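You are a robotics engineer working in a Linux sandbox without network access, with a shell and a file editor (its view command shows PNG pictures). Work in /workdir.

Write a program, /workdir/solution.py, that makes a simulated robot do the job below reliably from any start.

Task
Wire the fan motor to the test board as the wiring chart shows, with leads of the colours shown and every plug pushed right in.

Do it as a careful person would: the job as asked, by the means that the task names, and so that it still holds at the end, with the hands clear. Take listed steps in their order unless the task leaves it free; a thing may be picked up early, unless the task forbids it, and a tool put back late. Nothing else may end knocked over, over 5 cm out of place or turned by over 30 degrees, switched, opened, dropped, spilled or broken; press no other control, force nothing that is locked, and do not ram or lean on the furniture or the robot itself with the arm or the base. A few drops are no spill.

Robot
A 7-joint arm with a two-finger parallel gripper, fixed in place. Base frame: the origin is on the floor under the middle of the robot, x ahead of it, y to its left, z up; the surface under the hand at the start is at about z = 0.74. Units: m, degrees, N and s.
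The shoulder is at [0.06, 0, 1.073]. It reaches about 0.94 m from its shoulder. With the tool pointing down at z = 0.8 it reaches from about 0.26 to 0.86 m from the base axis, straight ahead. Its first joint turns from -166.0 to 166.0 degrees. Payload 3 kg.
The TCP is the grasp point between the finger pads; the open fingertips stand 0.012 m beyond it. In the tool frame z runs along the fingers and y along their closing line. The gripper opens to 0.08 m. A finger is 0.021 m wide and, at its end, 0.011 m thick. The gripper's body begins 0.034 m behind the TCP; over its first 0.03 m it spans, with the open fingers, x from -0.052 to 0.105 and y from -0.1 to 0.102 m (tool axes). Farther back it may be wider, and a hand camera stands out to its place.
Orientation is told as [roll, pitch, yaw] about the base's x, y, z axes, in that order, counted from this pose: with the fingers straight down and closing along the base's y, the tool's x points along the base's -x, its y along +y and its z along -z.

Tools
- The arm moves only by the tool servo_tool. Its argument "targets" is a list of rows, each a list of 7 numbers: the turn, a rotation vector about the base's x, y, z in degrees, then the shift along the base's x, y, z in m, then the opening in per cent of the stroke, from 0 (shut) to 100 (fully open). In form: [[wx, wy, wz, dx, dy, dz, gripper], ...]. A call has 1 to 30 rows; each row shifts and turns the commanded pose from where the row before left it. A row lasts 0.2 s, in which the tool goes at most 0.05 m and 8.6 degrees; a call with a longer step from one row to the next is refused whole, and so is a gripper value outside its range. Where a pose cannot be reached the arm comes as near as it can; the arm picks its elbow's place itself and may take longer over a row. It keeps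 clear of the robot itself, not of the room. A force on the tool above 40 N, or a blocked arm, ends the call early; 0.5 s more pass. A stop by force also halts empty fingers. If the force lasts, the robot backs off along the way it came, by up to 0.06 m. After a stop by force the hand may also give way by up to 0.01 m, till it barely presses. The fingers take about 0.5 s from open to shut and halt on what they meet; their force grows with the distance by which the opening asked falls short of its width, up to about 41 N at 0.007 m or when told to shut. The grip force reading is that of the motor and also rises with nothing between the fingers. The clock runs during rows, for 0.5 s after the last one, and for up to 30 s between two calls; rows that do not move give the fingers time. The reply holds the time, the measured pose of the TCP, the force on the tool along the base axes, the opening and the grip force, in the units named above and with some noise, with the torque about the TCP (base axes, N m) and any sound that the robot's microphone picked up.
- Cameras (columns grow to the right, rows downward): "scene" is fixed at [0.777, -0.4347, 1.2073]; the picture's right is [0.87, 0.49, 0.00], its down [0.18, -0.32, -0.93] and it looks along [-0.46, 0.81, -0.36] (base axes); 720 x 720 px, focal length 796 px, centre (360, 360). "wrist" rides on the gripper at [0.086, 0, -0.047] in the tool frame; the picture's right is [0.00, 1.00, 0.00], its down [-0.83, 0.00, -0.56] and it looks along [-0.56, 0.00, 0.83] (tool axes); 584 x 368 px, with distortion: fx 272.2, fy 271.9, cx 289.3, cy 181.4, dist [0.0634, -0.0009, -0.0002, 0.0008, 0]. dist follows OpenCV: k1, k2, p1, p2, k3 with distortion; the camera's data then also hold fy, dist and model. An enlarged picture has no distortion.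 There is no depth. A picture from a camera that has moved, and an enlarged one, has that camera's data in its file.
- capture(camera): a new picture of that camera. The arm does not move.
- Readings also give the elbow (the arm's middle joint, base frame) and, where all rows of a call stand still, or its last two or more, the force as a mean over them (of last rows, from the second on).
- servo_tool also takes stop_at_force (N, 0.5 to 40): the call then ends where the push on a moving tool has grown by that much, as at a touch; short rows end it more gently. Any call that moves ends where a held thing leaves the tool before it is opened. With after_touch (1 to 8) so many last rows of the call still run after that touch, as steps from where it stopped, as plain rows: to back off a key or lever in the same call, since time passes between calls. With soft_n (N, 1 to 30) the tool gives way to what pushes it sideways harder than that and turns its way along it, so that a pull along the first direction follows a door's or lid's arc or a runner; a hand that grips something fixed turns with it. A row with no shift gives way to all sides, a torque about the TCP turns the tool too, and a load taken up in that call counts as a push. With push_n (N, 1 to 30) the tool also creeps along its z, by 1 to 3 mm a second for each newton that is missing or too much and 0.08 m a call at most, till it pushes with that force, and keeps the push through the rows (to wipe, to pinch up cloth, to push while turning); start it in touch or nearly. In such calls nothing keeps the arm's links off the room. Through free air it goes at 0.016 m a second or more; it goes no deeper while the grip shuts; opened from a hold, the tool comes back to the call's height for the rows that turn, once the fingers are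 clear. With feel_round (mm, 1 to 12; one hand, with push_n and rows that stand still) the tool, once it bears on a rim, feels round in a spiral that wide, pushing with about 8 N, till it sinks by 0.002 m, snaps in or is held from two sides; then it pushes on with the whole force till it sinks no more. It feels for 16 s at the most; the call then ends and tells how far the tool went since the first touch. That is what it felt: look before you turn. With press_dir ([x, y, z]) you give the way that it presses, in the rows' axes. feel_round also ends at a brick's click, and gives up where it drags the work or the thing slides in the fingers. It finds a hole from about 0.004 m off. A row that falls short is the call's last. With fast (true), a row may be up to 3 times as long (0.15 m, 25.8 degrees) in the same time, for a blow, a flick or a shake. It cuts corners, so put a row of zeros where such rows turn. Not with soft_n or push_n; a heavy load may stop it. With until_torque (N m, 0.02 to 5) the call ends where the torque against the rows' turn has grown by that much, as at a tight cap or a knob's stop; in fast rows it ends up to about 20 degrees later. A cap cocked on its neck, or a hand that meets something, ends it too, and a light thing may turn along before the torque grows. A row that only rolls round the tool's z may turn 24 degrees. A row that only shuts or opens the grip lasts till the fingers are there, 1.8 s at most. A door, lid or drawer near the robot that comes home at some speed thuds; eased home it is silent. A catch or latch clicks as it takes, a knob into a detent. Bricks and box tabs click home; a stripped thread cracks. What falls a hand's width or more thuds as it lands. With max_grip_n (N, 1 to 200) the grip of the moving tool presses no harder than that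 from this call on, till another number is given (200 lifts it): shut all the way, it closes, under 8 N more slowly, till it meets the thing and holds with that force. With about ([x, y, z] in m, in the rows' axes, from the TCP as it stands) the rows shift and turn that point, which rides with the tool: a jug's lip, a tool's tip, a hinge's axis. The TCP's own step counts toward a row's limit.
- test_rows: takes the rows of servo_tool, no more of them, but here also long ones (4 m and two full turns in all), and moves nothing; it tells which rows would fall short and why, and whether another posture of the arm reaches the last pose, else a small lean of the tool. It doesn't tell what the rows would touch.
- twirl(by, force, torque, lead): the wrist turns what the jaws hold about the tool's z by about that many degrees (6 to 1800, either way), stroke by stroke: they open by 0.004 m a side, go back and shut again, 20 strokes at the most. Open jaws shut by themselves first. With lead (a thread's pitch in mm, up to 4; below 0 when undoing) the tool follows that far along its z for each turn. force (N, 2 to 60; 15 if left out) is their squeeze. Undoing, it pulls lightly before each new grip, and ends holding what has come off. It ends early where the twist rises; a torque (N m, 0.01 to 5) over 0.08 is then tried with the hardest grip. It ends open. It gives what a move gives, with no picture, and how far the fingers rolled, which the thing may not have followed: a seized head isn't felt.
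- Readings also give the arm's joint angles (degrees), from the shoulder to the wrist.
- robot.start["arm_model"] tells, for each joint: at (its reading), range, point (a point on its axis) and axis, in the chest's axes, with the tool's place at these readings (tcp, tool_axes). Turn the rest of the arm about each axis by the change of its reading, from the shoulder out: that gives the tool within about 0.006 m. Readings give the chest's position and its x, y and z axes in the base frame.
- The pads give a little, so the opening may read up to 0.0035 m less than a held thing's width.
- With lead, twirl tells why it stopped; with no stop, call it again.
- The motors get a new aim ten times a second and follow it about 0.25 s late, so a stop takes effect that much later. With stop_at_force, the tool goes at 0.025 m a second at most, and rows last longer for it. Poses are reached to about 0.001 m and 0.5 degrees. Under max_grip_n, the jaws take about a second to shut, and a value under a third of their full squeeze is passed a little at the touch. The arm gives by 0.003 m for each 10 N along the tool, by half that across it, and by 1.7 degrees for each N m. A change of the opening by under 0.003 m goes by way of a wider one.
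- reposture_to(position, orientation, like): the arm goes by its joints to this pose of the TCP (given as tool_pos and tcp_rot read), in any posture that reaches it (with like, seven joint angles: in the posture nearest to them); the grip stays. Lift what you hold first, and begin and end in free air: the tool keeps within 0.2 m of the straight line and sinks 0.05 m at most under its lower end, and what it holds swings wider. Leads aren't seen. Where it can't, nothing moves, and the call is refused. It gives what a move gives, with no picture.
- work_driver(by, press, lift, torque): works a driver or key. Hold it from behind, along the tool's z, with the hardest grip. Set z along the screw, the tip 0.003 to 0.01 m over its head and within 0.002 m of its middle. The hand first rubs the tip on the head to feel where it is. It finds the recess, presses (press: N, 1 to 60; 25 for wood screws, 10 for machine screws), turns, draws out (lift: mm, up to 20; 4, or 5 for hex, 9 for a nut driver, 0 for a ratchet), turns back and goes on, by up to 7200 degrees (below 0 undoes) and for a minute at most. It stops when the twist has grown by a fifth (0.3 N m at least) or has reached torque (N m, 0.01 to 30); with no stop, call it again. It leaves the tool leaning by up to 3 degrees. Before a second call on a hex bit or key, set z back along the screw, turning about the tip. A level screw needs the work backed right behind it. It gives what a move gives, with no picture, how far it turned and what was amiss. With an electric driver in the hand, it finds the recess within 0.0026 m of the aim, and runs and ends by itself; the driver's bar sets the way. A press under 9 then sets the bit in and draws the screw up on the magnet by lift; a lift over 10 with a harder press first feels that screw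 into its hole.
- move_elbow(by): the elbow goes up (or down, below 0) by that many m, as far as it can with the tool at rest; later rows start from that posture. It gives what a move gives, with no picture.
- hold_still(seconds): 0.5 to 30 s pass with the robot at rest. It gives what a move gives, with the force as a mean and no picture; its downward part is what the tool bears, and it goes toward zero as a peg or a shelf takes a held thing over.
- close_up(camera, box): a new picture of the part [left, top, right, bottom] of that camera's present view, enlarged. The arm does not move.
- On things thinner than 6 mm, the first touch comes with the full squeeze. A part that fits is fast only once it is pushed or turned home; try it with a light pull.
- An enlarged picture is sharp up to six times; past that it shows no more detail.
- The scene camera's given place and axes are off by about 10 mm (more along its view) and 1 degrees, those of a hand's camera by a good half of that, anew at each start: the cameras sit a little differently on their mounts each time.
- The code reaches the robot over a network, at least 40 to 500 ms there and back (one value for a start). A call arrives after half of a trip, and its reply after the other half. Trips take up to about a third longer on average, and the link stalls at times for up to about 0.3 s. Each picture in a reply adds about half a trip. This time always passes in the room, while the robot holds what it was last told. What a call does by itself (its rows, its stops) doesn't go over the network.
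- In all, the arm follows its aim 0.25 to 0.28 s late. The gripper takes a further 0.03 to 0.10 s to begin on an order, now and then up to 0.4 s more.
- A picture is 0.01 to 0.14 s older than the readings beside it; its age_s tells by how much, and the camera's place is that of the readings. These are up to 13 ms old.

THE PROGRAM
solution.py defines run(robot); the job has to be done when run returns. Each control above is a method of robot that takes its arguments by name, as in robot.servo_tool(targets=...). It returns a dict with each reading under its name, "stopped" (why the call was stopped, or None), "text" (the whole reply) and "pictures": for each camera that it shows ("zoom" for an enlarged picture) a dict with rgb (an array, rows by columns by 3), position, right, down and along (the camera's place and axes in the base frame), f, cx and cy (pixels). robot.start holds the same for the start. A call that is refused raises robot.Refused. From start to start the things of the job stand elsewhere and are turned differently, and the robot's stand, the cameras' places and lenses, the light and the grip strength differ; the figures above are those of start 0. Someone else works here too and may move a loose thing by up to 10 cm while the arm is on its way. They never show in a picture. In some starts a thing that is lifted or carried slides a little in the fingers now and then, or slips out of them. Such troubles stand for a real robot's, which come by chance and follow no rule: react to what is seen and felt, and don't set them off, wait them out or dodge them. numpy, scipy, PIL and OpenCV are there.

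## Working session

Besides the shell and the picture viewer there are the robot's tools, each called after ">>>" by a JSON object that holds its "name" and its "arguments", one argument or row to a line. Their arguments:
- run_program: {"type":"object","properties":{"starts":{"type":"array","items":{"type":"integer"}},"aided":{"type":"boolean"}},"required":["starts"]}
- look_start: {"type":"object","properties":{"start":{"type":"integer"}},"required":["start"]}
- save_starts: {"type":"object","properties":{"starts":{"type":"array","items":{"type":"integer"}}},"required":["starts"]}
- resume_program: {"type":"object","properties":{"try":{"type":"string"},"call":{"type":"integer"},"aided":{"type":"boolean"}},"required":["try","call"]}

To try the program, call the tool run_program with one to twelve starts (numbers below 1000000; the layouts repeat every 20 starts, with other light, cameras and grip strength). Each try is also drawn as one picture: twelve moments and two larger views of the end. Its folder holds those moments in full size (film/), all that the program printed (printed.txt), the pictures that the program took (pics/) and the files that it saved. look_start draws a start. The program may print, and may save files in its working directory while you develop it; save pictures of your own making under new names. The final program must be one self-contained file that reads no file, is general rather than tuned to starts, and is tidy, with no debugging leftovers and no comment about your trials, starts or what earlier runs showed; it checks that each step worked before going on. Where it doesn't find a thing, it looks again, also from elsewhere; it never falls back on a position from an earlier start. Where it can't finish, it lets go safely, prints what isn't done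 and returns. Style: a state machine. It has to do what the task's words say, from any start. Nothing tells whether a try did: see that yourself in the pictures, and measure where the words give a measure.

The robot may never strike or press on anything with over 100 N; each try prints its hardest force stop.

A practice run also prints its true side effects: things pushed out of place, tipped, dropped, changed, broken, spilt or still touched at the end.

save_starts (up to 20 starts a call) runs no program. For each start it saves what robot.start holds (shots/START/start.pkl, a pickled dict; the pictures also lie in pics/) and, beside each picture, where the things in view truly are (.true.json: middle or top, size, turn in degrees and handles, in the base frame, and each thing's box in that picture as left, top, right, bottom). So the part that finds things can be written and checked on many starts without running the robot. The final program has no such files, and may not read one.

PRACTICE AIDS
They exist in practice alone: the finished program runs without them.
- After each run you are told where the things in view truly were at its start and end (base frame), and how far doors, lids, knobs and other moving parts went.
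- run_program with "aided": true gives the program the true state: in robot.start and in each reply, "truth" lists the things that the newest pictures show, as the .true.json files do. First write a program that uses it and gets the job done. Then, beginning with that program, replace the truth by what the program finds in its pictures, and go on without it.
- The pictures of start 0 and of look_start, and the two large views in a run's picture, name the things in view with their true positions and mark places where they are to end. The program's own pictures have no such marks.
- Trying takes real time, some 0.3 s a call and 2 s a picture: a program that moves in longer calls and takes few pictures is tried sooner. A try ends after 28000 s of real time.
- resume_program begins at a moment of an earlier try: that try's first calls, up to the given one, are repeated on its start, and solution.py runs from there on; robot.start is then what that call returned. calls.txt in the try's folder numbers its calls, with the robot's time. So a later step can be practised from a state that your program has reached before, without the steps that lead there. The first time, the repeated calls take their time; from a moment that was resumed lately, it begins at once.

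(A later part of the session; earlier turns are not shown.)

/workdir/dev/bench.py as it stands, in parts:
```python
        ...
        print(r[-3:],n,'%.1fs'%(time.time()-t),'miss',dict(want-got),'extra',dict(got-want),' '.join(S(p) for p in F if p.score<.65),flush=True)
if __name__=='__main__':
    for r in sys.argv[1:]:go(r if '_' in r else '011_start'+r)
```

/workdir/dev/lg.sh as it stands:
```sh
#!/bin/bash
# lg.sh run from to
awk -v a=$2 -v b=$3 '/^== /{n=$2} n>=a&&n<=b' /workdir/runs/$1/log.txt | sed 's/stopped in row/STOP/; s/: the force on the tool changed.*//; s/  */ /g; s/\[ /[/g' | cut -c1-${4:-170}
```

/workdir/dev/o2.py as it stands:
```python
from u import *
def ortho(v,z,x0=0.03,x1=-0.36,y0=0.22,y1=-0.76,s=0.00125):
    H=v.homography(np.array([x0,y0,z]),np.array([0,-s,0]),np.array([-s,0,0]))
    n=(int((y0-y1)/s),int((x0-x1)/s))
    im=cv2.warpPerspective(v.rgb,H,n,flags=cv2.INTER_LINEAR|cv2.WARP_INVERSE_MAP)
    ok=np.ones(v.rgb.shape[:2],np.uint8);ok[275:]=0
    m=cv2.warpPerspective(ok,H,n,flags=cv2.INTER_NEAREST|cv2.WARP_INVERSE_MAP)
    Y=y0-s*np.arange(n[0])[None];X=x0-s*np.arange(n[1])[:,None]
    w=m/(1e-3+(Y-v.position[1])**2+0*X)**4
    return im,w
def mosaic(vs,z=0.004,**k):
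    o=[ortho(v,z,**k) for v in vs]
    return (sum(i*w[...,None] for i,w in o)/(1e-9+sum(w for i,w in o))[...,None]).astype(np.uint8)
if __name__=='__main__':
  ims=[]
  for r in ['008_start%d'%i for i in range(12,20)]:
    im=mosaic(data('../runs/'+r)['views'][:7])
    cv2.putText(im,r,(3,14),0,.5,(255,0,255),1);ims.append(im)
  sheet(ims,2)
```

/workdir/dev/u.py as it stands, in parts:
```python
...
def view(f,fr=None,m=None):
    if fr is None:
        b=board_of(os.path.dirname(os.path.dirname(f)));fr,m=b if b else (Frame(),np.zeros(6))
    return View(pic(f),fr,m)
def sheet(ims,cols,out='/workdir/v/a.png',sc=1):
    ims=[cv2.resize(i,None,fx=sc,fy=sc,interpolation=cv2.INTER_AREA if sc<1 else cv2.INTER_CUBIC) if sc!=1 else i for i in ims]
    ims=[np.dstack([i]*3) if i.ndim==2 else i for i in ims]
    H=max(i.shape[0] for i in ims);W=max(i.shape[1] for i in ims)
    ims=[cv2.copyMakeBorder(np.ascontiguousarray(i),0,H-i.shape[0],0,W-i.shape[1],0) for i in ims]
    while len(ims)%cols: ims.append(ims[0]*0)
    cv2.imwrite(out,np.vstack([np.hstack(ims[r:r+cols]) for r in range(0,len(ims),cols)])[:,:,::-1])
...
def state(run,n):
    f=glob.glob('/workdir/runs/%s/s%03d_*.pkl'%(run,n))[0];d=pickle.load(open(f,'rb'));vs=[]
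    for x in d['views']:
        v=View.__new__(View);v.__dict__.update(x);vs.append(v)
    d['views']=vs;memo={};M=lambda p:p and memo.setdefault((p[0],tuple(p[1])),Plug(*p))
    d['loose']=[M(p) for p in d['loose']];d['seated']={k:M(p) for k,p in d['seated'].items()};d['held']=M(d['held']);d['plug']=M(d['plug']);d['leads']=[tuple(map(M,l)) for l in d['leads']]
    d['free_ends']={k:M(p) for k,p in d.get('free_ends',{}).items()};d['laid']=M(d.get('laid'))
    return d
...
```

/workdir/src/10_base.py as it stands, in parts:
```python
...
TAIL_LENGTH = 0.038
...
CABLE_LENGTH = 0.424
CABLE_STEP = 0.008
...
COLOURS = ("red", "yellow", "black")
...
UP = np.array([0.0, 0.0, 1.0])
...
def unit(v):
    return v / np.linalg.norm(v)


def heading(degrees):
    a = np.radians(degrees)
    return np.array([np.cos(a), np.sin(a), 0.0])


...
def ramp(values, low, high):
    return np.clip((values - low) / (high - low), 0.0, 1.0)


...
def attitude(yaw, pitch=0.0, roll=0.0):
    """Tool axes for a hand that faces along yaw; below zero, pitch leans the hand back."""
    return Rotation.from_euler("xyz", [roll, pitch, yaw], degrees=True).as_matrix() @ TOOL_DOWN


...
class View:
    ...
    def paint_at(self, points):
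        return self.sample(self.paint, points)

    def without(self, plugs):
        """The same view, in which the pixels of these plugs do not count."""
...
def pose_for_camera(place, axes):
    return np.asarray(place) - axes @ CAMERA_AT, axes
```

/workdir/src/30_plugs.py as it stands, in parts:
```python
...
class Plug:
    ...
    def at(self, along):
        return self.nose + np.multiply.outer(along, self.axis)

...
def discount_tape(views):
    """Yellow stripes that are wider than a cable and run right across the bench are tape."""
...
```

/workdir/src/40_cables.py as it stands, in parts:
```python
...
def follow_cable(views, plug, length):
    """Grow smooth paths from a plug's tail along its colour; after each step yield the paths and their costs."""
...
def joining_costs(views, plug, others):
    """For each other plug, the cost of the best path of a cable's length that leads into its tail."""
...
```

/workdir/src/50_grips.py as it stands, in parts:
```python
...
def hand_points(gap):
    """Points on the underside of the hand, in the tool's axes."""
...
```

View /workdir/v/a.png

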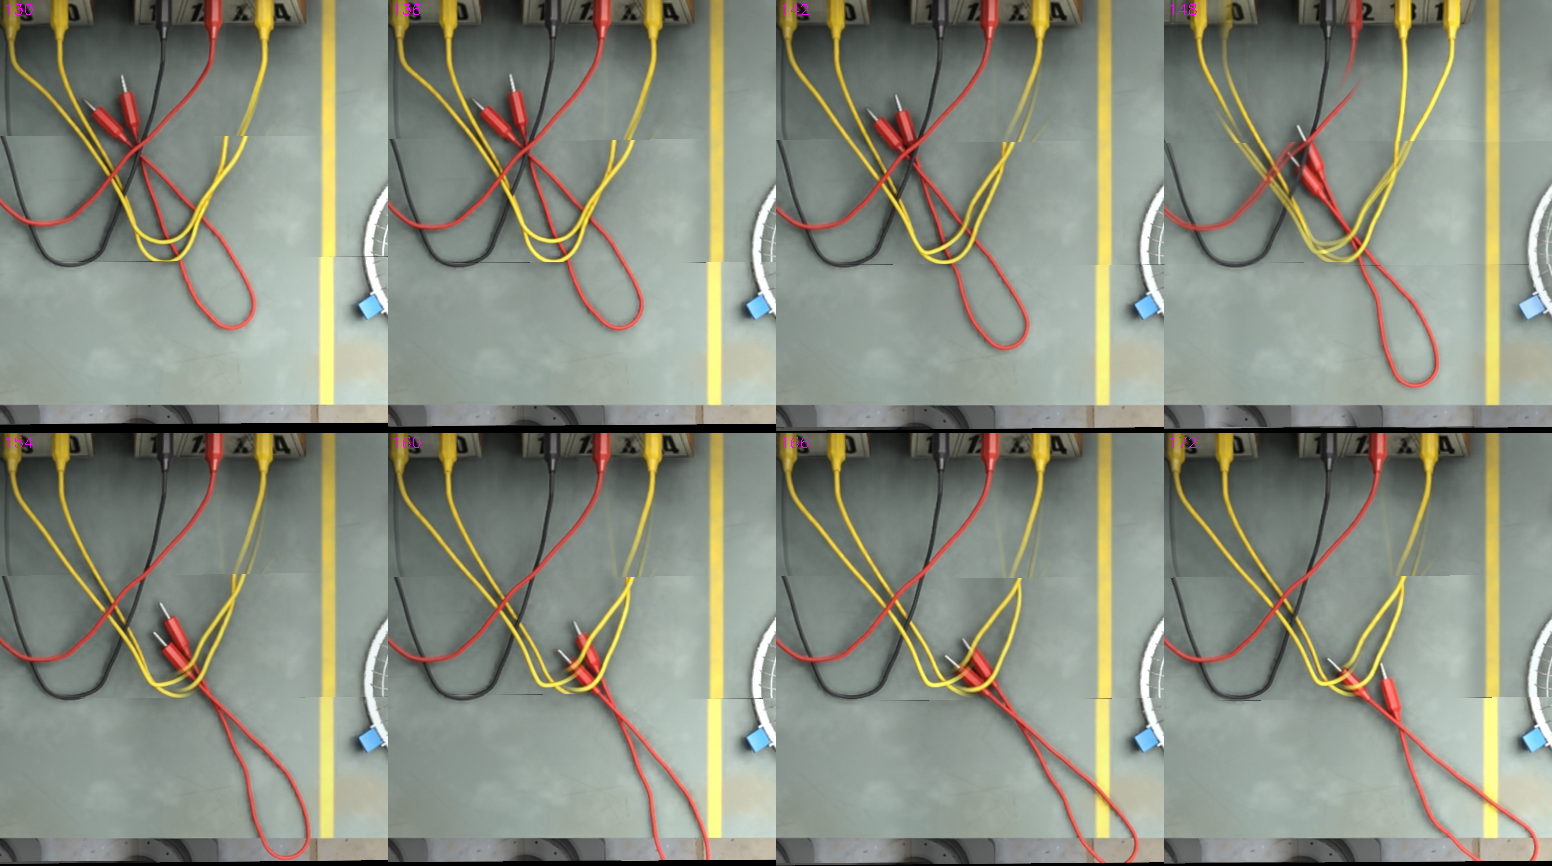

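```bash
cd /workdir; dev/r <<'E'
from o2 import *
ims=[]
for n in (4,14,23,33,42,52,61,71,80,90,99,130):
    d=state('013_start120',n)
    im=mosaic(d['views'],y0=0.08,y1=-0.62,x0=0.02,x1=-0.33,s=0.0014)
    cv2.putText(im,str(n),(3,14),0,.5,(255,0,255),1);ims.append(im)
sheet(ims,3)
E
python3 dev/sm.py runs/013_start120 | cut -c1-200 | head -14
```

```text
##### runs/013_start120 == 201 withdraw t=1703 real=2824 25
5  yellow [-132 -445 6] yaw -8 -> (10, 13) cost 0.00 gap 0.024 [0 -6 -8] [-135.3 -444.6 14 ] entry [-1 0 14]  land 10 [-104. -444.    6.] -18 0.36 d-4.8 d-0.7S  ends [ 7.4 22.  22. ] [11.1 35.7 36. ] 
15  yellow [-62 -467 6] yaw -23 -> (10, 13) cost 0.18 gap 0.024 [0 -11 -23] [-66.1 -465.8 14.8] entry [-3 1 14] d-3.9 d-0.7S
24  black [-118 -269 6] yaw 8 -> (8, 11) cost 0.00 gap 0.024 [0 -6 8] [-121.5 -269.1 14 ] entry [-1 0 14]  land 11 [-136. -274.    6.] 23 0.01 d-4.5 d-1.1S  B8(-95,-251,6;35)
34  black [-95 -251 6] yaw 36 -> (8, 11) cost 0.05 gap 0.024 [0 -6 36] [-98 -253 14] entry [-1 -1 14] d-4.4 d0.4S
43  yellow [-56 -105 6] yaw 1 -> (9, 14) cost 0.00 gap 0.024 [0 -6 1] [-59.2 -105.1 14 ] entry [-1 0 14]  land 9 [ -94. -442.    6.] -24 0.64 d-16.9 d-0.4F d-0.5S  B14(-43,-450,6;-21)
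53  yellow [-43 -451 6] yaw -22 -> (9, 14) cost 2.56 gap 0.027 [0 -16 -6] [-52.7 -447.6 15.4] entry [-4 0 14] plug in 0.7 d-5.6 d-3.0S
62  red [-69 -150 6] yaw 13 -> (4, 7) cost 0.00 gap 0.024 [0 -6 13] [-72.7 -151 14 ] entry [-1 0 14]  land 4 [-140. -220.    6.] -18 0.0 d-4.4 d-0.1S  ends [ 5.4 22.  22.  22.   7.8 22.  22. ] [ 8.5 3
72  red [-102 -220 6] yaw -18 -> (4, 7) cost 0.00 gap 0.024 [0 -6 -18] [-105.6 -219.4 14 ] entry [-1 0 14] d-15.7 d-0.4F d-0.4S
81  red [-88 -537 6] yaw -17 -> (6, 12) cost 0.65 gap 0.024 [0 -6 -17] [-92 -535.5 17.2] entry [-1 0 11]  land 12 [-120. -298.    6.] 24 0.94 d-15.9 d-0.7F d-0.5S  ends [22.  22.  22.  22.   5.7] [34.
91  red [-71 -297 6] yaw 17 -> (6, 12) cost 1.94 gap 0.017 [0 -6 17] [-74.3 -297.9 14 ] entry [-6 14 14] d-4.3 d-0.7S
100  red [-86 -39 6] yaw 55 -> (2, 3) cost 3.78 gap 0.016 [0 -6 55] [-118.8 -86.9 13.4] entry [-1 -1 8] draw clear 3.3
106  red [-101 -30 6] yaw 45 -> (2, 3) cost 0.13 gap 0.024 [0 -6 45] [-103.6 -32.5 14 ] entry [-1 -1 14]  land 3 [-130.  -14.    6.] 10 0.16 d-3.4 d-0.5S  ends [22.   5.5 22. ] [35.8  9.1 36. ]  B2(-9
116  red [-92 16 6] yaw 53 -> (2, 3) cost 3.51 gap 0.019 [0 -6 45] [-116.9 -17.7 13.4] entry [-1 -1 11] draw clear 3.18  ends [ 5.4 22.  22. ] [ 9.2 36.  36.1]  B2(-116,-28,6;61)
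```

View /workdir/v/a.png

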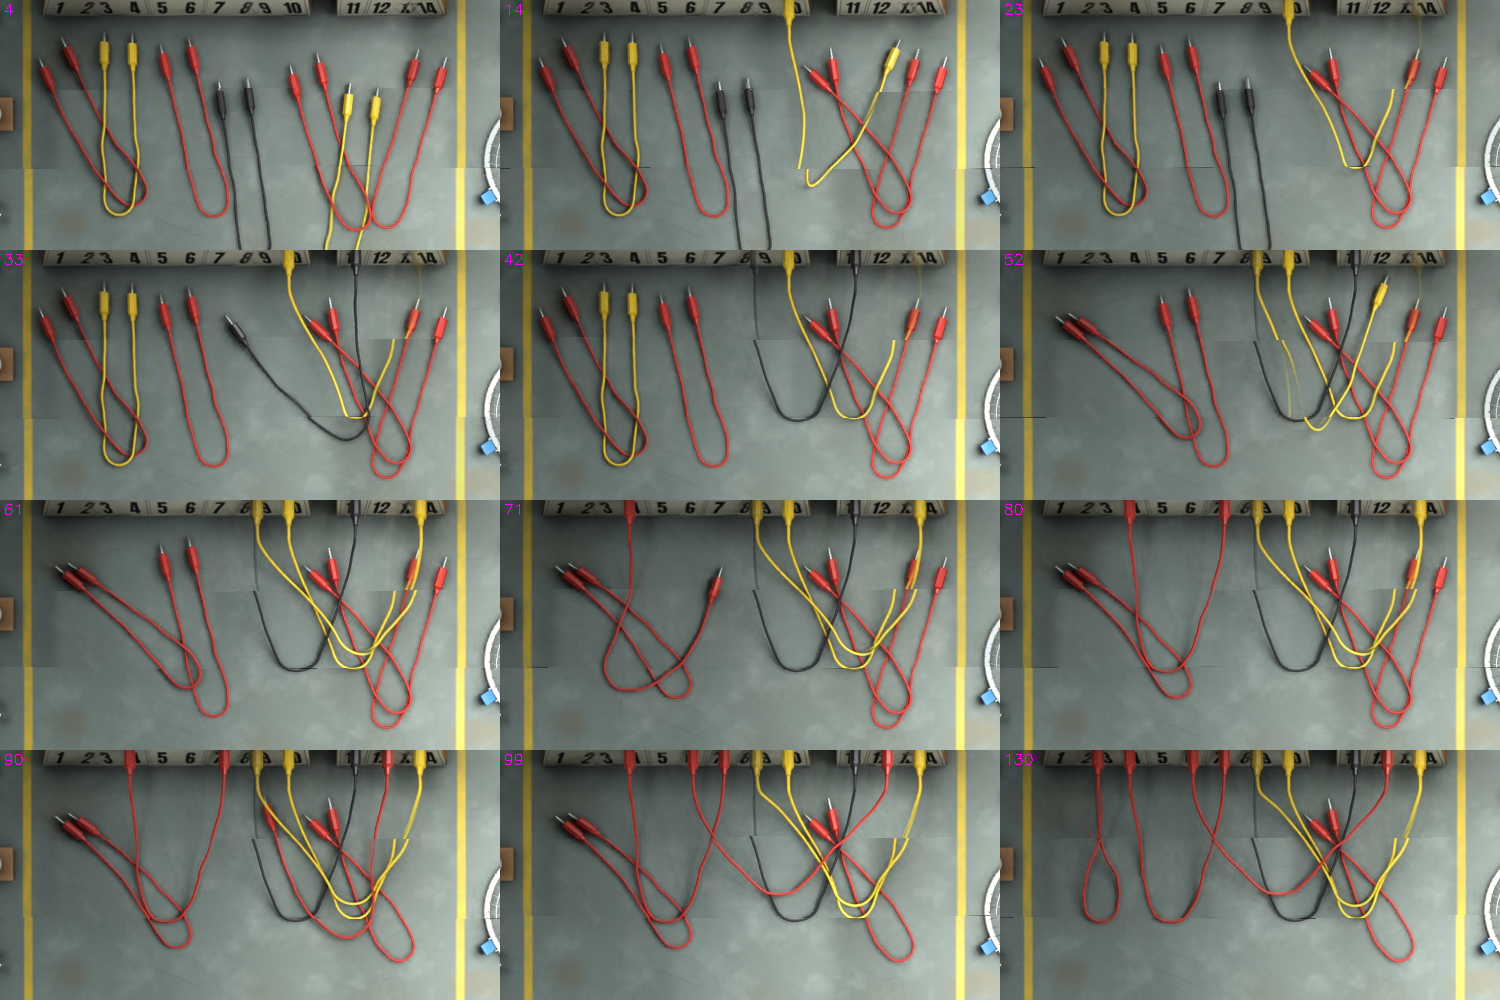

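```bash
cd /workdir; for r in runs/011_* runs/012_* runs/013_*; do echo $r $(grep -c " pop" $r/log.txt) $(grep -c "thud" $r/log.txt) $(grep -c "limit at" $r/log.txt); done; python3 - <<'E'
import re,glob,numpy as np
for r in sorted(glob.glob('/workdir/runs/013_*')):
    T=open(r+'/log.txt').read()
    for m in re.finditer(r'# land (\d+) \[\s*(\S+)\s+(\S+)\s+\S+\] (\S+) .*?# B(\d+)\((\S+),(\S+),\S+;(\S+?)\)',T,re.S):
        s,x,y,a,s2,X,Y,A=map(float,m.groups());c,sn=np.cos(np.radians(a)),np.sin(np.radians(a))
        print(r[-3:],int(s),int(s2),x,y,a,'-> along %.0f side %.0f'%((X-x)*c+(Y-y)*sn,-(X-x)*sn+(Y-y)*c),'dx %.0f dy %.0f'%(X-x,Y-y),A)
E
```

```text
runs/011_start100 0 0 0
runs/011_start101 0 0 0
runs/011_start102 1 0 2
runs/011_start103 0 1 0
runs/011_start104 1 0 0
runs/011_start105 0 0 0
runs/011_start106 0 0 0
runs/011_start107 0 0 0
runs/011_start108 0 0 0
runs/011_start109 0 0 0
runs/012_start100 0 0 0
runs/012_start104 0 0 0
runs/013_start120 0 1 0
runs/013_start121 0 0 0
runs/013_start122 0 0 0
runs/013_start123 0 0 1
120 10 13 -104.0 -444.0 -18.0 -> along 47 side -9 dx 42 dy -23 -22.0
120 11 8 -136.0 -274.0 23.0 -> along 47 side 5 dx 41 dy 23 35.0
120 9 14 -94.0 -442.0 -24.0 -> along 50 side 13 dx 51 dy -8 -21.0
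120 4 7 -140.0 -220.0 -18.0 -> along 36 side 12 dx 38 dy 0 -17.0
120 12 6 -120.0 -298.0 24.0 -> along 46 side -18 dx 49 dy 2 17.0
120 3 2 -130.0 -14.0 10.0 -> along 43 side 22 dx 39 dy 29 53.0
120 1 5 -110.0 -154.0 -25.0 -> along -22 side 4 dx -18 dy 13 3.0
121 7 4 -148.0 -124.0 16.0 -> along 36 side -2 dx 35 dy 8 40.0
121 13 10 -134.0 -346.0 23.0 -> along 35 side 10 dx 28 dy 23 69.0
121 11 8 -136.0 -274.0 23.0 -> along 46 side 6 dx 40 dy 24 34.0
121 6 12 -132.0 -326.0 -23.0 -> along 1 side -4 dx -1 dy -4 -23.0
121 14 9 -158.0 -464.0 10.0 -> along 37 side -9 dx 38 dy -2 21.0
121 3 2 -140.0 -16.0 10.0 -> along 36 side 1 dx 35 dy 7 13.0
121 5 1 -142.0 -14.0 22.0 -> along 40 side -1 dx 37 dy 14 38.0
122 4 7 -160.0 -228.0 -19.0 -> along 32 side -24 dx 23 dy -33 -26.0
122 13 10 -134.0 -352.0 22.0 -> along 40 side 21 dx 29 dy 34 52.0
122 11 8 -136.0 -274.0 22.0 -> along 43 side 5 dx 38 dy 21 34.0
122 12 6 -126.0 -304.0 23.0 -> along 37 side 3 dx 33 dy 17 47.0
122 14 9 -168.0 -450.0 12.0 -> along 29 side -13 dx 31 dy -7 6.0
122 5 1 -140.0 -22.0 21.0 -> along 37 side -2 dx 35 dy 11 29.0
122 3 2 -176.0 -12.0 11.0 -> along 29 side -10 dx 30 dy -4 9.0
123 11 8 -118.0 -262.0 24.0 -> along 40 side 17 dx 30 dy 32 33.0
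123 9 14 -86.0 -466.0 -27.0 -> along 45 side 17 dx 48 dy -5 -28.0
123 2 3 -136.0 -110.0 -12.0 -> along 34 side -4 dx 32 dy -11 -32.0
123 7 4 -140.0 -110.0 19.0 -> along 35 side 9 dx 30 dy 20 73.0
123 1 5 -138.0 -128.0 -21.0 -> along 41 side -39 dx 24 dy -51 -48.0
123 13 10 -90.0 -346.0 23.0 -> along 37 side 15 dx 28 dy 28 51.0
123 12 6 -112.0 -296.0 25.0 -> along 37 side -25 dx 44 dy -7 13.0
```

```bash
cd /workdir; cat > dev/kin.py <<'E'
from u import *
M=pickle.load(open('/workdir/shots/0/start.pkl','rb'))['arm_model']
def fk(q):
    p=np.array(M['tcp']);R=np.array(M['tool_axes']).T
    for k in range(6,-1,-1):
        r=Rotation.from_rotvec(np.radians(q[k]-M['at'][k])*unit(np.array(M['axis'][k]))).as_matrix();c=np.array(M['point'][k])
        p=c+r@(p-c);R=r@R
    return p+[0,0,1.073],R
def ik(p,R,q0,q3=0):
    def f(q):
        P,A=fk(q);return np.r_[(P-p)*100,Rotation.from_matrix(A@R.T).as_rotvec()*10,(q[2]-q3)*.01]
    s=least_squares(f,q0,bounds=np.array(M['range']).T);return s.x,s.cost
E
dev/r <<'E'
from kin import *
print(fk([120.7,-19.8,-120,149,-32.6,22,-40.1])[0])
print(fk([134.2, 98.9, -127.6, 131.3, 75.1, 119.1, -42.2])[0])
print(ik(np.array([0.4949,0.0671,0.8423]),attitude(69.5,-5.8),M['at']))
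print(ik(np.array([0.2915, 0.371, 1.1119]),attitude(44.7,-6),M['at']))
d=state('013_start120',4);print(d['origin'])
for x,y,z,pt in [(-0.16,-.6,.26,14),(-.28,-.6,.27,19),(-.28,-.27,.27,19),(-.16,-.27,.27,19),(-.28,.06,.27,19),(-.16,.06,.26,14)]:
    p,R=pose_for_camera((x,y,z),attitude(0,pt));P=d['origin']+d['axes']@p
    print(P,ik(P,d['axes']@R,M['at']))
for x,y,z,yaw in [(-.31,-.52,.014,29),(-.31,-.3,.014,0),(-.02,-.52,.05,0),(-.02,0,.05,0),(-.02,-.26,.05,0),(-.15,-.26,.53,0),(-.15,-.26,.33,0)]:
    P=d['origin']+d['axes']@[x,y,z]
    print(P,ik(P,d['axes']@attitude(yaw,-6),M['at']))
E
```

```text
[0.4946 0.0669 0.8419]
[0.2918 0.3708 1.1117]
(array([  9.2929,   8.4143,  -0.    , 150.2376,  15.533 ,  19.115 , -74.7819]), np.float64(3.6590719866536835e-27))
(array([ 58.5297, -24.2338,   0.    , 139.03  ,  -1.6575,  59.3944,  14.6122]), np.float64(1.9406105534117743e-27))
[0.321  0.5615 0.7398]
[0.6835 0.0754 0.933 ] (array([  9.049 ,  28.4867,  -0.    ,  97.588 ,  -8.9711,  65.6084, -31.4115]), np.float64(8.07045880556089e-24))
[ 0.5943 -0.0138  0.9369] (array([  2.3064,  14.9348,  -0.    , 117.9291, -14.4631,  62.1131, -34.2262]), np.float64(3.3527411234990327e-28))
[0.3609 0.2194 0.9369] (array([ 37.1558,  -7.2865,  -0.    , 146.3049,  -2.9444,  59.856 ,  -5.9488]), np.float64(1.3502757864091326e-23))
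[0.4457 0.3043 0.9369] (array([ 38.9285,  10.9343,  -0.    , 122.9021,  -2.1757,  65.0872,  -4.8331]), np.float64(5.510554820054062e-21))
[0.1275 0.4527 0.9369] (array([ 78.0434,   4.4154,   0.    , 132.3513,  11.8444,  59.8799,  25.5785]), np.float64(8.247265430724054e-26))
[0.2166 0.5419 0.933 ] (array([ 72.092 ,  18.8446,   0.    , 112.5494,   7.2154,  61.3213,  22.9134]), np.float64(4.438280652227206e-26))
[ 0.4697 -0.0254  0.7538] (array([   1.6834,   23.0199,   -0.    ,  148.7534,   41.8896,    8.5765, -113.8011]), np.float64(1.327527562627376e-27))
[0.3141 0.1301 0.7538] (array([ 23.501 ,  19.454 ,  -0.    , 173.4418,  -6.8844, -18.5988, -14.871 ]), np.float64(5.416470113225755e-28))
[0.6747 0.1797 0.7898] (array([ 16.137 ,  38.3091,  -0.    , 109.6662,   6.4003,  26.9174, -34.4487]), np.float64(1.2659869000030093e-23))
[0.3068 0.5473 0.7898] (array([ 65.6659,  33.5667,   0.    , 119.1272,  -5.7032,  21.7943,  25.8538]), np.float64(1.326268773538695e-24))
[0.4908 0.3635 0.7898] (array([ 40.2182,  29.5794,  -0.    , 127.266 ,   1.6883,  17.1895,  -6.3749]), np.float64(3.0023425592541464e-21))
[0.3989 0.2716 1.2698] (array([ 38.3847, -25.3542,  -0.    , 116.83  ,   0.7048,  82.5716,  -6.6802]), np.float64(8.410035565904273e-26))
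[0.3989 0.2716 1.0698] (array([ 38.4771, -22.629 ,  -0.    , 144.0725,   0.8645,  52.6054,  -7.0193]), np.float64(4.978434842909258e-25))
```

```bash
cd /workdir; dev/r <<'E'
from o2 import *
ims=[]
for r,n in (('013_start121',14),('013_start122',33),('013_start123',52),('013_start123',90),('013_start122',14),('013_start120',71)):
    d=state(r,n);discount_tape(d['views'])
    s,B=list(d['free_ends'].items())[0];w=[w for w in d['wires'] if s in w[1:]][0];A=d['seated'][sum(w[1:])-s]
    im=mosaic(d['views'],y0=0.08,y1=-0.62,x0=0.02,x1=-0.36,s=0.001)
    for k,(P,C) in enumerate(follow_cable(d['views'],A,CABLE_LENGTH)):pass
    p=P[C.argmin()]
    print(r,n,C.min(),joining_costs(d['views'],A,[B]),joining_costs(d['views'],B,[A]),(p[::5,2]*1000).round())
    for q in p: cv2.circle(im,(int((0.08-q[1])*1000),int((0.02-q[0])*1000)),2,(0,255,255),-1)
    cv2.putText(im,r[-3:]+' '+str(n),(3,14),0,.5,(255,0,255),1);ims.append(im)
sheet(ims,2)
E
```

```text
013_start121 14 6.725462755968716 [57.4763] [115.5077] [45. 32. 13.  4.  1.  2.  2.  1.  1.  3.  0.]
013_start122 33 18.84982292139505 [1221.8808] [14.7905] [ 45.  37.  22.  27.  37.  51.  84. 122. 149. 158. 163.]
013_start123 52 16.5996848535506 [138.7568] [991.1627] [ 45.  37.  26.  29.  46.  65.  91. 111. 108.  95. 102.]
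013_start123 90 13.955580410080687 [54.6546] [8.8157] [45. 34. 16. 17. 36. 53. 61. 66. 81. 98. 85.]
013_start122 14 5.5198312900776445 [6.2047] [6.1267] [45. 34. 17. 11.  8.  6.  3.  2.  2.  1.  2.]
013_start120 71 5.005993428493509 [5.3527] [5.5071] [45. 35. 17.  5.  3.  2.  0.  2.  5.  3.  2.]
```

View /workdir/v/a.png

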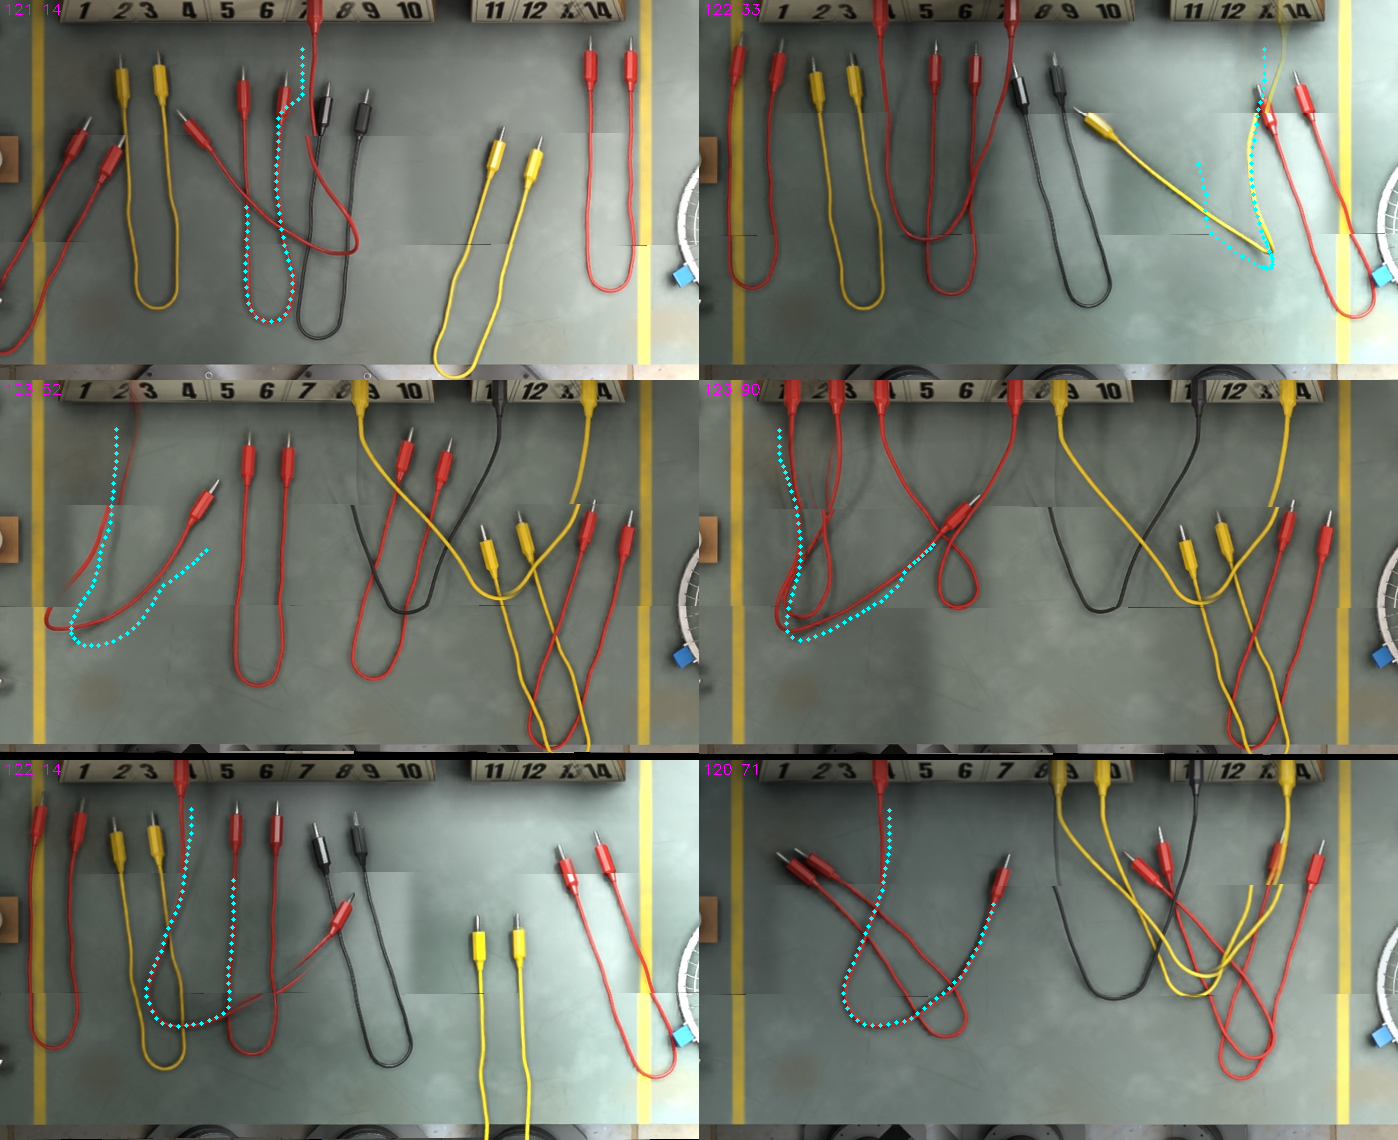

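```bash
cd /workdir; cp -r src dev/src_013; cat > dev/endb.py <<'E'
from u import *
import time
def cases():
    for f in sorted(glob.glob('/workdir/runs/01[3-9]_*/s*_survey.pkl')):
        r=f.split('/')[-2];n=int(f.split('/')[-1][1:4]);d=state(r,n)
        for s,B in d['free_ends'].items():
            if B not in d['loose']:continue
            w=[w for w in d['wires'] if s in w[1:]][0];A=d['seated'][sum(w[1:])-s]
            discount_tape(d['views'])
            yield r,n,d,A,B,[p for p in d['loose'] if p.colour==B.colour and p is not B]
E
cat > dev/t_end.py <<'E'
from endb import *
def follow_cable(views, plug, length, H=0.7, W=0.9, N=200):
    index = COLOURS.index(plug.colour)
    bends = np.radians([(0.0,0.0)]+[a * heading(b)[:2] for a,n in ((7,6),(15,10),(25,14),(37,14)) for b in np.arange(n)*360/n])
    paths, costs = plug.at(np.array([[CABLE_STEP, 0.0]]) - TAIL_LENGTH), np.zeros(1)
    for _ in range(round(length / CABLE_STEP)):
        ahead = (paths[:, -1] - paths[:, -2]) / CABLE_STEP
        side = np.cross(UP, ahead)+1e-6
        side /= np.linalg.norm(side,axis=1,keepdims=True)
        steps = ahead[:,None] + np.tan(bends) @ np.stack([side, np.cross(ahead, side)],1)
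        steps /= np.linalg.norm(steps,axis=2,keepdims=True)
        ends = paths[:, -1:] + CABLE_STEP*steps
        paints = np.array([view.paint_at(ends) for view in views])
        total = paints.sum(0)
        bare = (paints[..., 3] - (paints[..., index] + paints[..., :3].max(-1)) / 2).sum(0)
        cost = costs[:, None] + (bare + 0.2) / (total[..., 3] + 0.5) + W*(bends ** 2).sum(1)
        cost += H * ends[..., 2].clip(0) + 0.4 * ramp(-ends[..., 2], 0.0, 0.005) + ramp(ends[..., 0], -0.004, 0.0)
        order = np.argsort(cost, axis=None)[:3000]
        cells = np.round(ends.reshape(-1, 3)[order] / 0.003) @ (1e6, 1e3, 1) + 1e9 * np.round(steps.reshape(-1,3)[order,0])
        best = order[np.sort(np.unique(cells, return_index=True)[1])[:N]]
        paths = np.concatenate([paths[best // len(bends)], ends.reshape(-1, 1, 3)[best]], axis=1)
        costs = cost.flat[best]
        yield paths, costs
def jc(views,A,others,**k):
    n=round(CABLE_LENGTH/CABLE_STEP)
    T=list(follow_cable(views,A,CABLE_LENGTH+.03,**k));out=[]
    for o in others:
        U=list(follow_cable(views,o,CABLE_LENGTH+.03,**k));best=np.inf
        for i in range(0,n+2,2):
            for e in (-3,-2,-1,0,1,2,3):
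                j=n-i+e-1
                if 0<=j<len(U):
                    (P,C),(Q,D)=T[i],U[j]
                    off=((P[:,None,-2:]-Q[None,:,:-3:-1])**2).sum((2,3))/2
                    best=min(best,(C[:,None]+D+off/.004**2).min()+(e*CABLE_STEP/.02)**2)
        out.append(best)
    return np.array(out)
if __name__=='__main__':
  k=eval('dict(%s)'%sys.argv[1])
  for r,n,d,A,B,O in cases():
    if not O:continue
    t=time.time();vs=[v.without([*d['loose'],*d['seated'].values()]) for v in d['views']] if k.get('wo') else d['views']
    c=jc(vs,A,[B]+O,**{a:b for a,b in k.items() if a!='wo'})
    print(r[-3:],n,'%.1fs'%(time.time()-t),'true %.1f'%c[0],'wrong',np.sort(c[1:])[:2].round(1),flush=True)
E
cd dev; (python3 t_end.py "H=0.7" > /tmp/e1.txt &  python3 t_end.py "H=0.7,wo=1,W=1.3" > /tmp/e2.txt; wait); paste /tmp/e1.txt /tmp/e2.txt
```

```text
120 14 3.4s true 5.3 wrong [2894.1 2969.9]	120 14 4.6s true 6.1 wrong [2810.4 2842.3]
120 71 8.0s true 4.8 wrong [6.3 7. ]	120 71 8.1s true 5.1 wrong [8.1 8.5]
120 90 5.1s true 4.6 wrong [9.4 9.4]	120 90 5.6s true 4.9 wrong [9.7 9.9]
120 115 3.1s true 5.1 wrong [ 637.1 5433.9]	120 115 3.1s true 5.6 wrong [ 425.1 5448.6]
120 121 3.2s true 4.7 wrong [369.8 394.7]	120 121 3.1s true 5.4 wrong [ 400.5 1740.6]
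121 14 6.9s true 4.7 wrong [5.2 5.8]	121 14 7.2s true 5.6 wrong [6.4 7.2]
121 33 2.9s true 5.1 wrong [2857.1 4090.7]	121 33 3.6s true 6.0 wrong [3895.9 5139.5]
121 71 5.2s true 5.2 wrong [6.  7.3]	121 71 5.2s true 5.9 wrong [7.3 9. ]
121 113 3.0s true 4.2 wrong [ 7.4 53.8]	121 113 3.4s true 4.6 wrong [ 8.  61.1]
122 14 7.2s true 5.1 wrong [ 6.7 38.3]	122 14 7.0s true 5.6 wrong [ 7.4 38.8]
122 33 3.1s true 5.7 wrong [3530.2 4756.7]	122 33 3.3s true 6.2 wrong [3657.4 4896.9]
122 71 5.0s true 6.3 wrong [341.1 690. ]	122 71 5.2s true 7.0 wrong [347.7 562.5]
122 109 3.2s true 4.5 wrong [6571.6 8238.3]	122 109 3.2s true 4.9 wrong [6267.6 7920.1]
123 33 3.1s true 5.2 wrong [286.6 384.3]	123 33 3.3s true 6.4 wrong [302.3 404. ]
123 52 6.8s true 6.5 wrong [211.9 505.3]	123 52 7.0s true 7.1 wrong [ 862.3 1370.5]
123 71 5.2s true 4.3 wrong [ 10.7 107.7]	123 71 5.4s true 5.3 wrong [ 10.4 101.2]
123 90 3.2s true 6.1 wrong [7901.8 9693.8]	123 90 3.3s true 7.1 wrong [ 8768.4 11038. ]
```

```bash
cd /workdir/dev; (python3 t_end.py "H=0.7,wo=1,W=2.5" > /tmp/e1.txt &  python3 t_end.py "H=0.7,wo=1,W=4" > /tmp/e2.txt; wait); paste /tmp/e1.txt /tmp/e2.txt
```

```text
120 14 5.1s true 8.0 wrong [2642.4 2698.1]	120 14 4.8s true 11.1 wrong [2363.5 2605.1]
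120 71 6.7s true 6.2 wrong [ 9.5 11.9]	120 71 7.4s true 8.6 wrong [12.3 14.2]
120 90 5.3s true 6.6 wrong [10.9 11.9]	120 90 5.6s true 8.4 wrong [13.1 13.5]
120 115 4.1s true 7.6 wrong [ 493.4 5451.3]	120 115 3.7s true 9.7 wrong [ 520.6 5456.4]
120 121 3.4s true 7.1 wrong [ 511.7 3377. ]	120 121 4.1s true 9.5 wrong [ 686.7 3353.7]
121 14 7.1s true 7.8 wrong [8.6 9.4]	121 14 7.6s true 10.2 wrong [11.2 12.2]
121 33 3.3s true 8.4 wrong [3899.2 5144.2]	121 33 3.7s true 10.9 wrong [6028.4 6503.3]
121 71 5.7s true 7.5 wrong [ 9.  11.8]	121 71 5.7s true 10.4 wrong [11.7 13.6]
121 113 3.4s true 6.5 wrong [ 8.7 46.6]	121 113 3.2s true 8.3 wrong [ 9.9 25.8]
122 14 7.6s true 6.5 wrong [ 8.8 39.9]	122 14 7.1s true 8.2 wrong [11.2 37.6]
122 33 3.3s true 8.6 wrong [6948.7 7171.5]	122 33 3.5s true 11.2 wrong [6671.2 7820. ]
122 71 5.2s true 9.2 wrong [396.1 584.2]	122 71 5.1s true 11.1 wrong [395.6 561.7]
122 109 3.5s true 5.9 wrong [6491.3 7615.1]	122 109 3.1s true 8.2 wrong [6577.2 7413.1]
123 33 3.1s true 8.6 wrong [315.8 324.4]	123 33 3.1s true 10.5 wrong [297.2 305.5]
123 52 7.2s true 9.4 wrong [ 830.  1372.3]	123 52 7.1s true 12.5 wrong [ 972.4 1446. ]
123 71 5.3s true 7.0 wrong [13.1 49.9]	123 71 5.5s true 10.1 wrong [13.6 46.2]
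123 90 3.4s true 9.1 wrong [10142.  11638.1]	123 90 3.3s true 11.4 wrong [10337.4 10437.8]
```

```bash
cd /workdir; dev/lg.sh 013_start121 99 104 200; dev/lg.sh 013_start120 103 104 200;  dev/lg.sh 013_start120 134 135 200; dev/r <<'E'
from o2 import *
ims=[]
for n in (99,103):
    d=state('013_start121',n)
    ims.append(mosaic(d['views'],y0=0.12,y1=-0.2,x0=0.02,x1=-0.34,s=0.0009))
ims.append(state('013_start121',101)['views'][0].rgb)
sheet(ims,3)
E
```

```text
== 99 survey t=795 real=1270
 r0.90(-123,4,6;-28) r0.90(-140,-28,6;-25) r0.85(-76,-163,6;1) r0.74(-81,-202,6;-5)
== 100 choose t=812 real=1290
 red [-123. 4. 6.] yaw -29 -> (2, 3) cost 0.02 gap 0.024 [0. -6. -29.] [-126.2 5.9 14. ] entry [-1. 1. 14.] plug in 0.0
== 101 approach t=812 real=1290
 t819 p [-126.2 3.8 103.6] aim-p [-1.3 2.8 1.4] [0.1 -5.9 -28.5] F [-0.1 -0.2 -0.1] op 0.0799 0.0 
== 102 reach t=819 real=1295
 t820 p [-126.3 3.9 76.4] aim-p [-1.3 2.7 1.6] [0. -5.7 -28.6] F [0.2 0. -0.3] op 0.0 19.4 
 t823 p [-125.7 6.2 41.1] aim-p [-2.8 2.5 0.2] [0.2 -5.6 -28.6] F [1. -0.6 -0.4] op 0.0 20.1 STOP 9
 t824 p [-126.3 6.2 40.6] aim-p [-2.2 2.5 0.2] [0.4 -5.6 -28.6] F [0.6 -0.6 0. ] op 0.0 19.7 STOP 3
!! Setback: the fingers did not get down between the cables.
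== 103 survey t=824 real=1300
 r0.89(-123,4,6;-28) r0.89(-140,-28,6;-25) r0.84(-76,-163,6;1) r0.65(-82,-202,6;-2)
== 104 choose t=842 real=1326
 red [-141. -28. 6.] yaw -26 -> (2, 3) cost 0.24 gap 0.027 [-0. -6. -34.] [-143.9 -26.7 14. ] entry [-1. 1. 14.] plug in 0.0
== 103 take t=836 real=1424
 t837 p [-119.3 -87.8 14.7] aim-p [-0.6 1.6 0.5] [-0. -5.9 55.1] F [0. -0. -0.3] op 0.0023 40.1 
== 104 draw_clear t=837 real=1427
 t838 p [-119.1 -87.6 17.7] aim-p [-0.8 1.3 1.5] [-0. -5.9 55.1] F [0.1 -0.1 -0.1] op 0.0023 39.2 
 t841 p [-147.8 -128.1 18.5] aim-p [-0.7 0.8 0.7] [-0. -5.9 55.1] F [0.1 0.1 -1.1] op 0.0023 40.2 
 t842 p [-147.9 -127.8 18.4] aim-p [-0.6 0.5 0.8] [-0. -5.9 55.1] F [0.1 0.1 -0.2] op 0.0166 0.0 
== 134 take t=1078 real=1804
 t1079 p [-164.7 -347. 14.5] aim-p [-2. -0.6 -0.5] [0.1 -5.9 -47.7] F [-0.2 0. -0.2] op 0.0018 40.3 
== 135 draw_clear t=1079 real=1806
 t1080 p [-165. -347. 18.1] aim-p [-1.8 -0.6 -0.1] [0.1 -5.9 -47.7] F [0.2 0.1 -0.8] op 0.0018 39.8 
 t1082 p [-174.3 -343.6 18.4] aim-p [-0.3 -0.6 -0.4] [0.1 -6. -47.7] F [2.3 -1.5 -0.1] op 0.0018 39.9 STOP 5
 t1083 p [-175.4 -343. 19. ] aim-p [-0.3 -0.7 -1. ] [0.2 -6.2 -47.8] F [3.4 -3.1 1.4] op 0.0018 39.5 STOP 3
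 t1085 p [-175.4 -343.2 19.4] aim-p [-0.3 -0.5 -1.4] [0.3 -6.3 -47.7] F [0.2 -0.4 0.1] op 0.0158 0.0 
```

View /workdir/v/a.png

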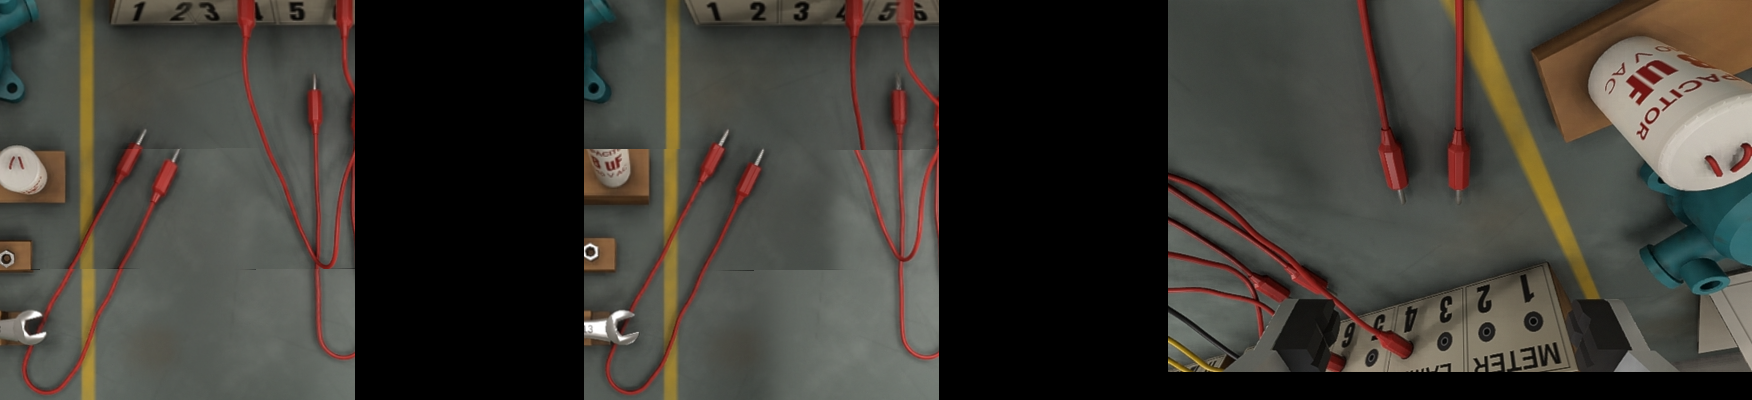

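```bash
cd /workdir; dev/r <<'E'
from o2 import *
d=state('013_start121',99);n=state('013_start121',3)
S=d['standing'];print(len(S))
s=0.0006
im=mosaic(n['views'][:1],z=0.07,y0=0.2,y1=-0.12,x0=0.02,x1=-0.34,s=s)
im2=im.copy()
P=S[np.argsort(S[:,2])]
for p in P:
    c=cv2.applyColorMap(np.uint8([[min(255,p[2]/.12*255)]]),cv2.COLORMAP_JET)[0,0,::-1]
    cv2.circle(im2,(int((0.2-p[1])/s),int((0.02-p[0])/s)),1,tuple(map(int,c)),-1)
pose=(np.array([-126.3,6.2,40.6])/1000,attitude(-28.6,-5.6))
for p in pose[0]+hand_points(0.0)@pose[1].T:
    cv2.circle(im,(int((0.2-p[1])/s),int((0.02-p[0])/s)),1,(255,0,255),-1)
m=(S[:,0]>-.17)&(S[:,0]<-.09)&(S[:,1]>.05)&(S[:,1]<.15);print(np.percentile(S[m,2],[10,50,90,99,100]))
sheet([im,im2,n['views'][0].rgb],3)
E
```

```text
5023
[0.019  0.03   0.0749 0.0762 0.0767]
```

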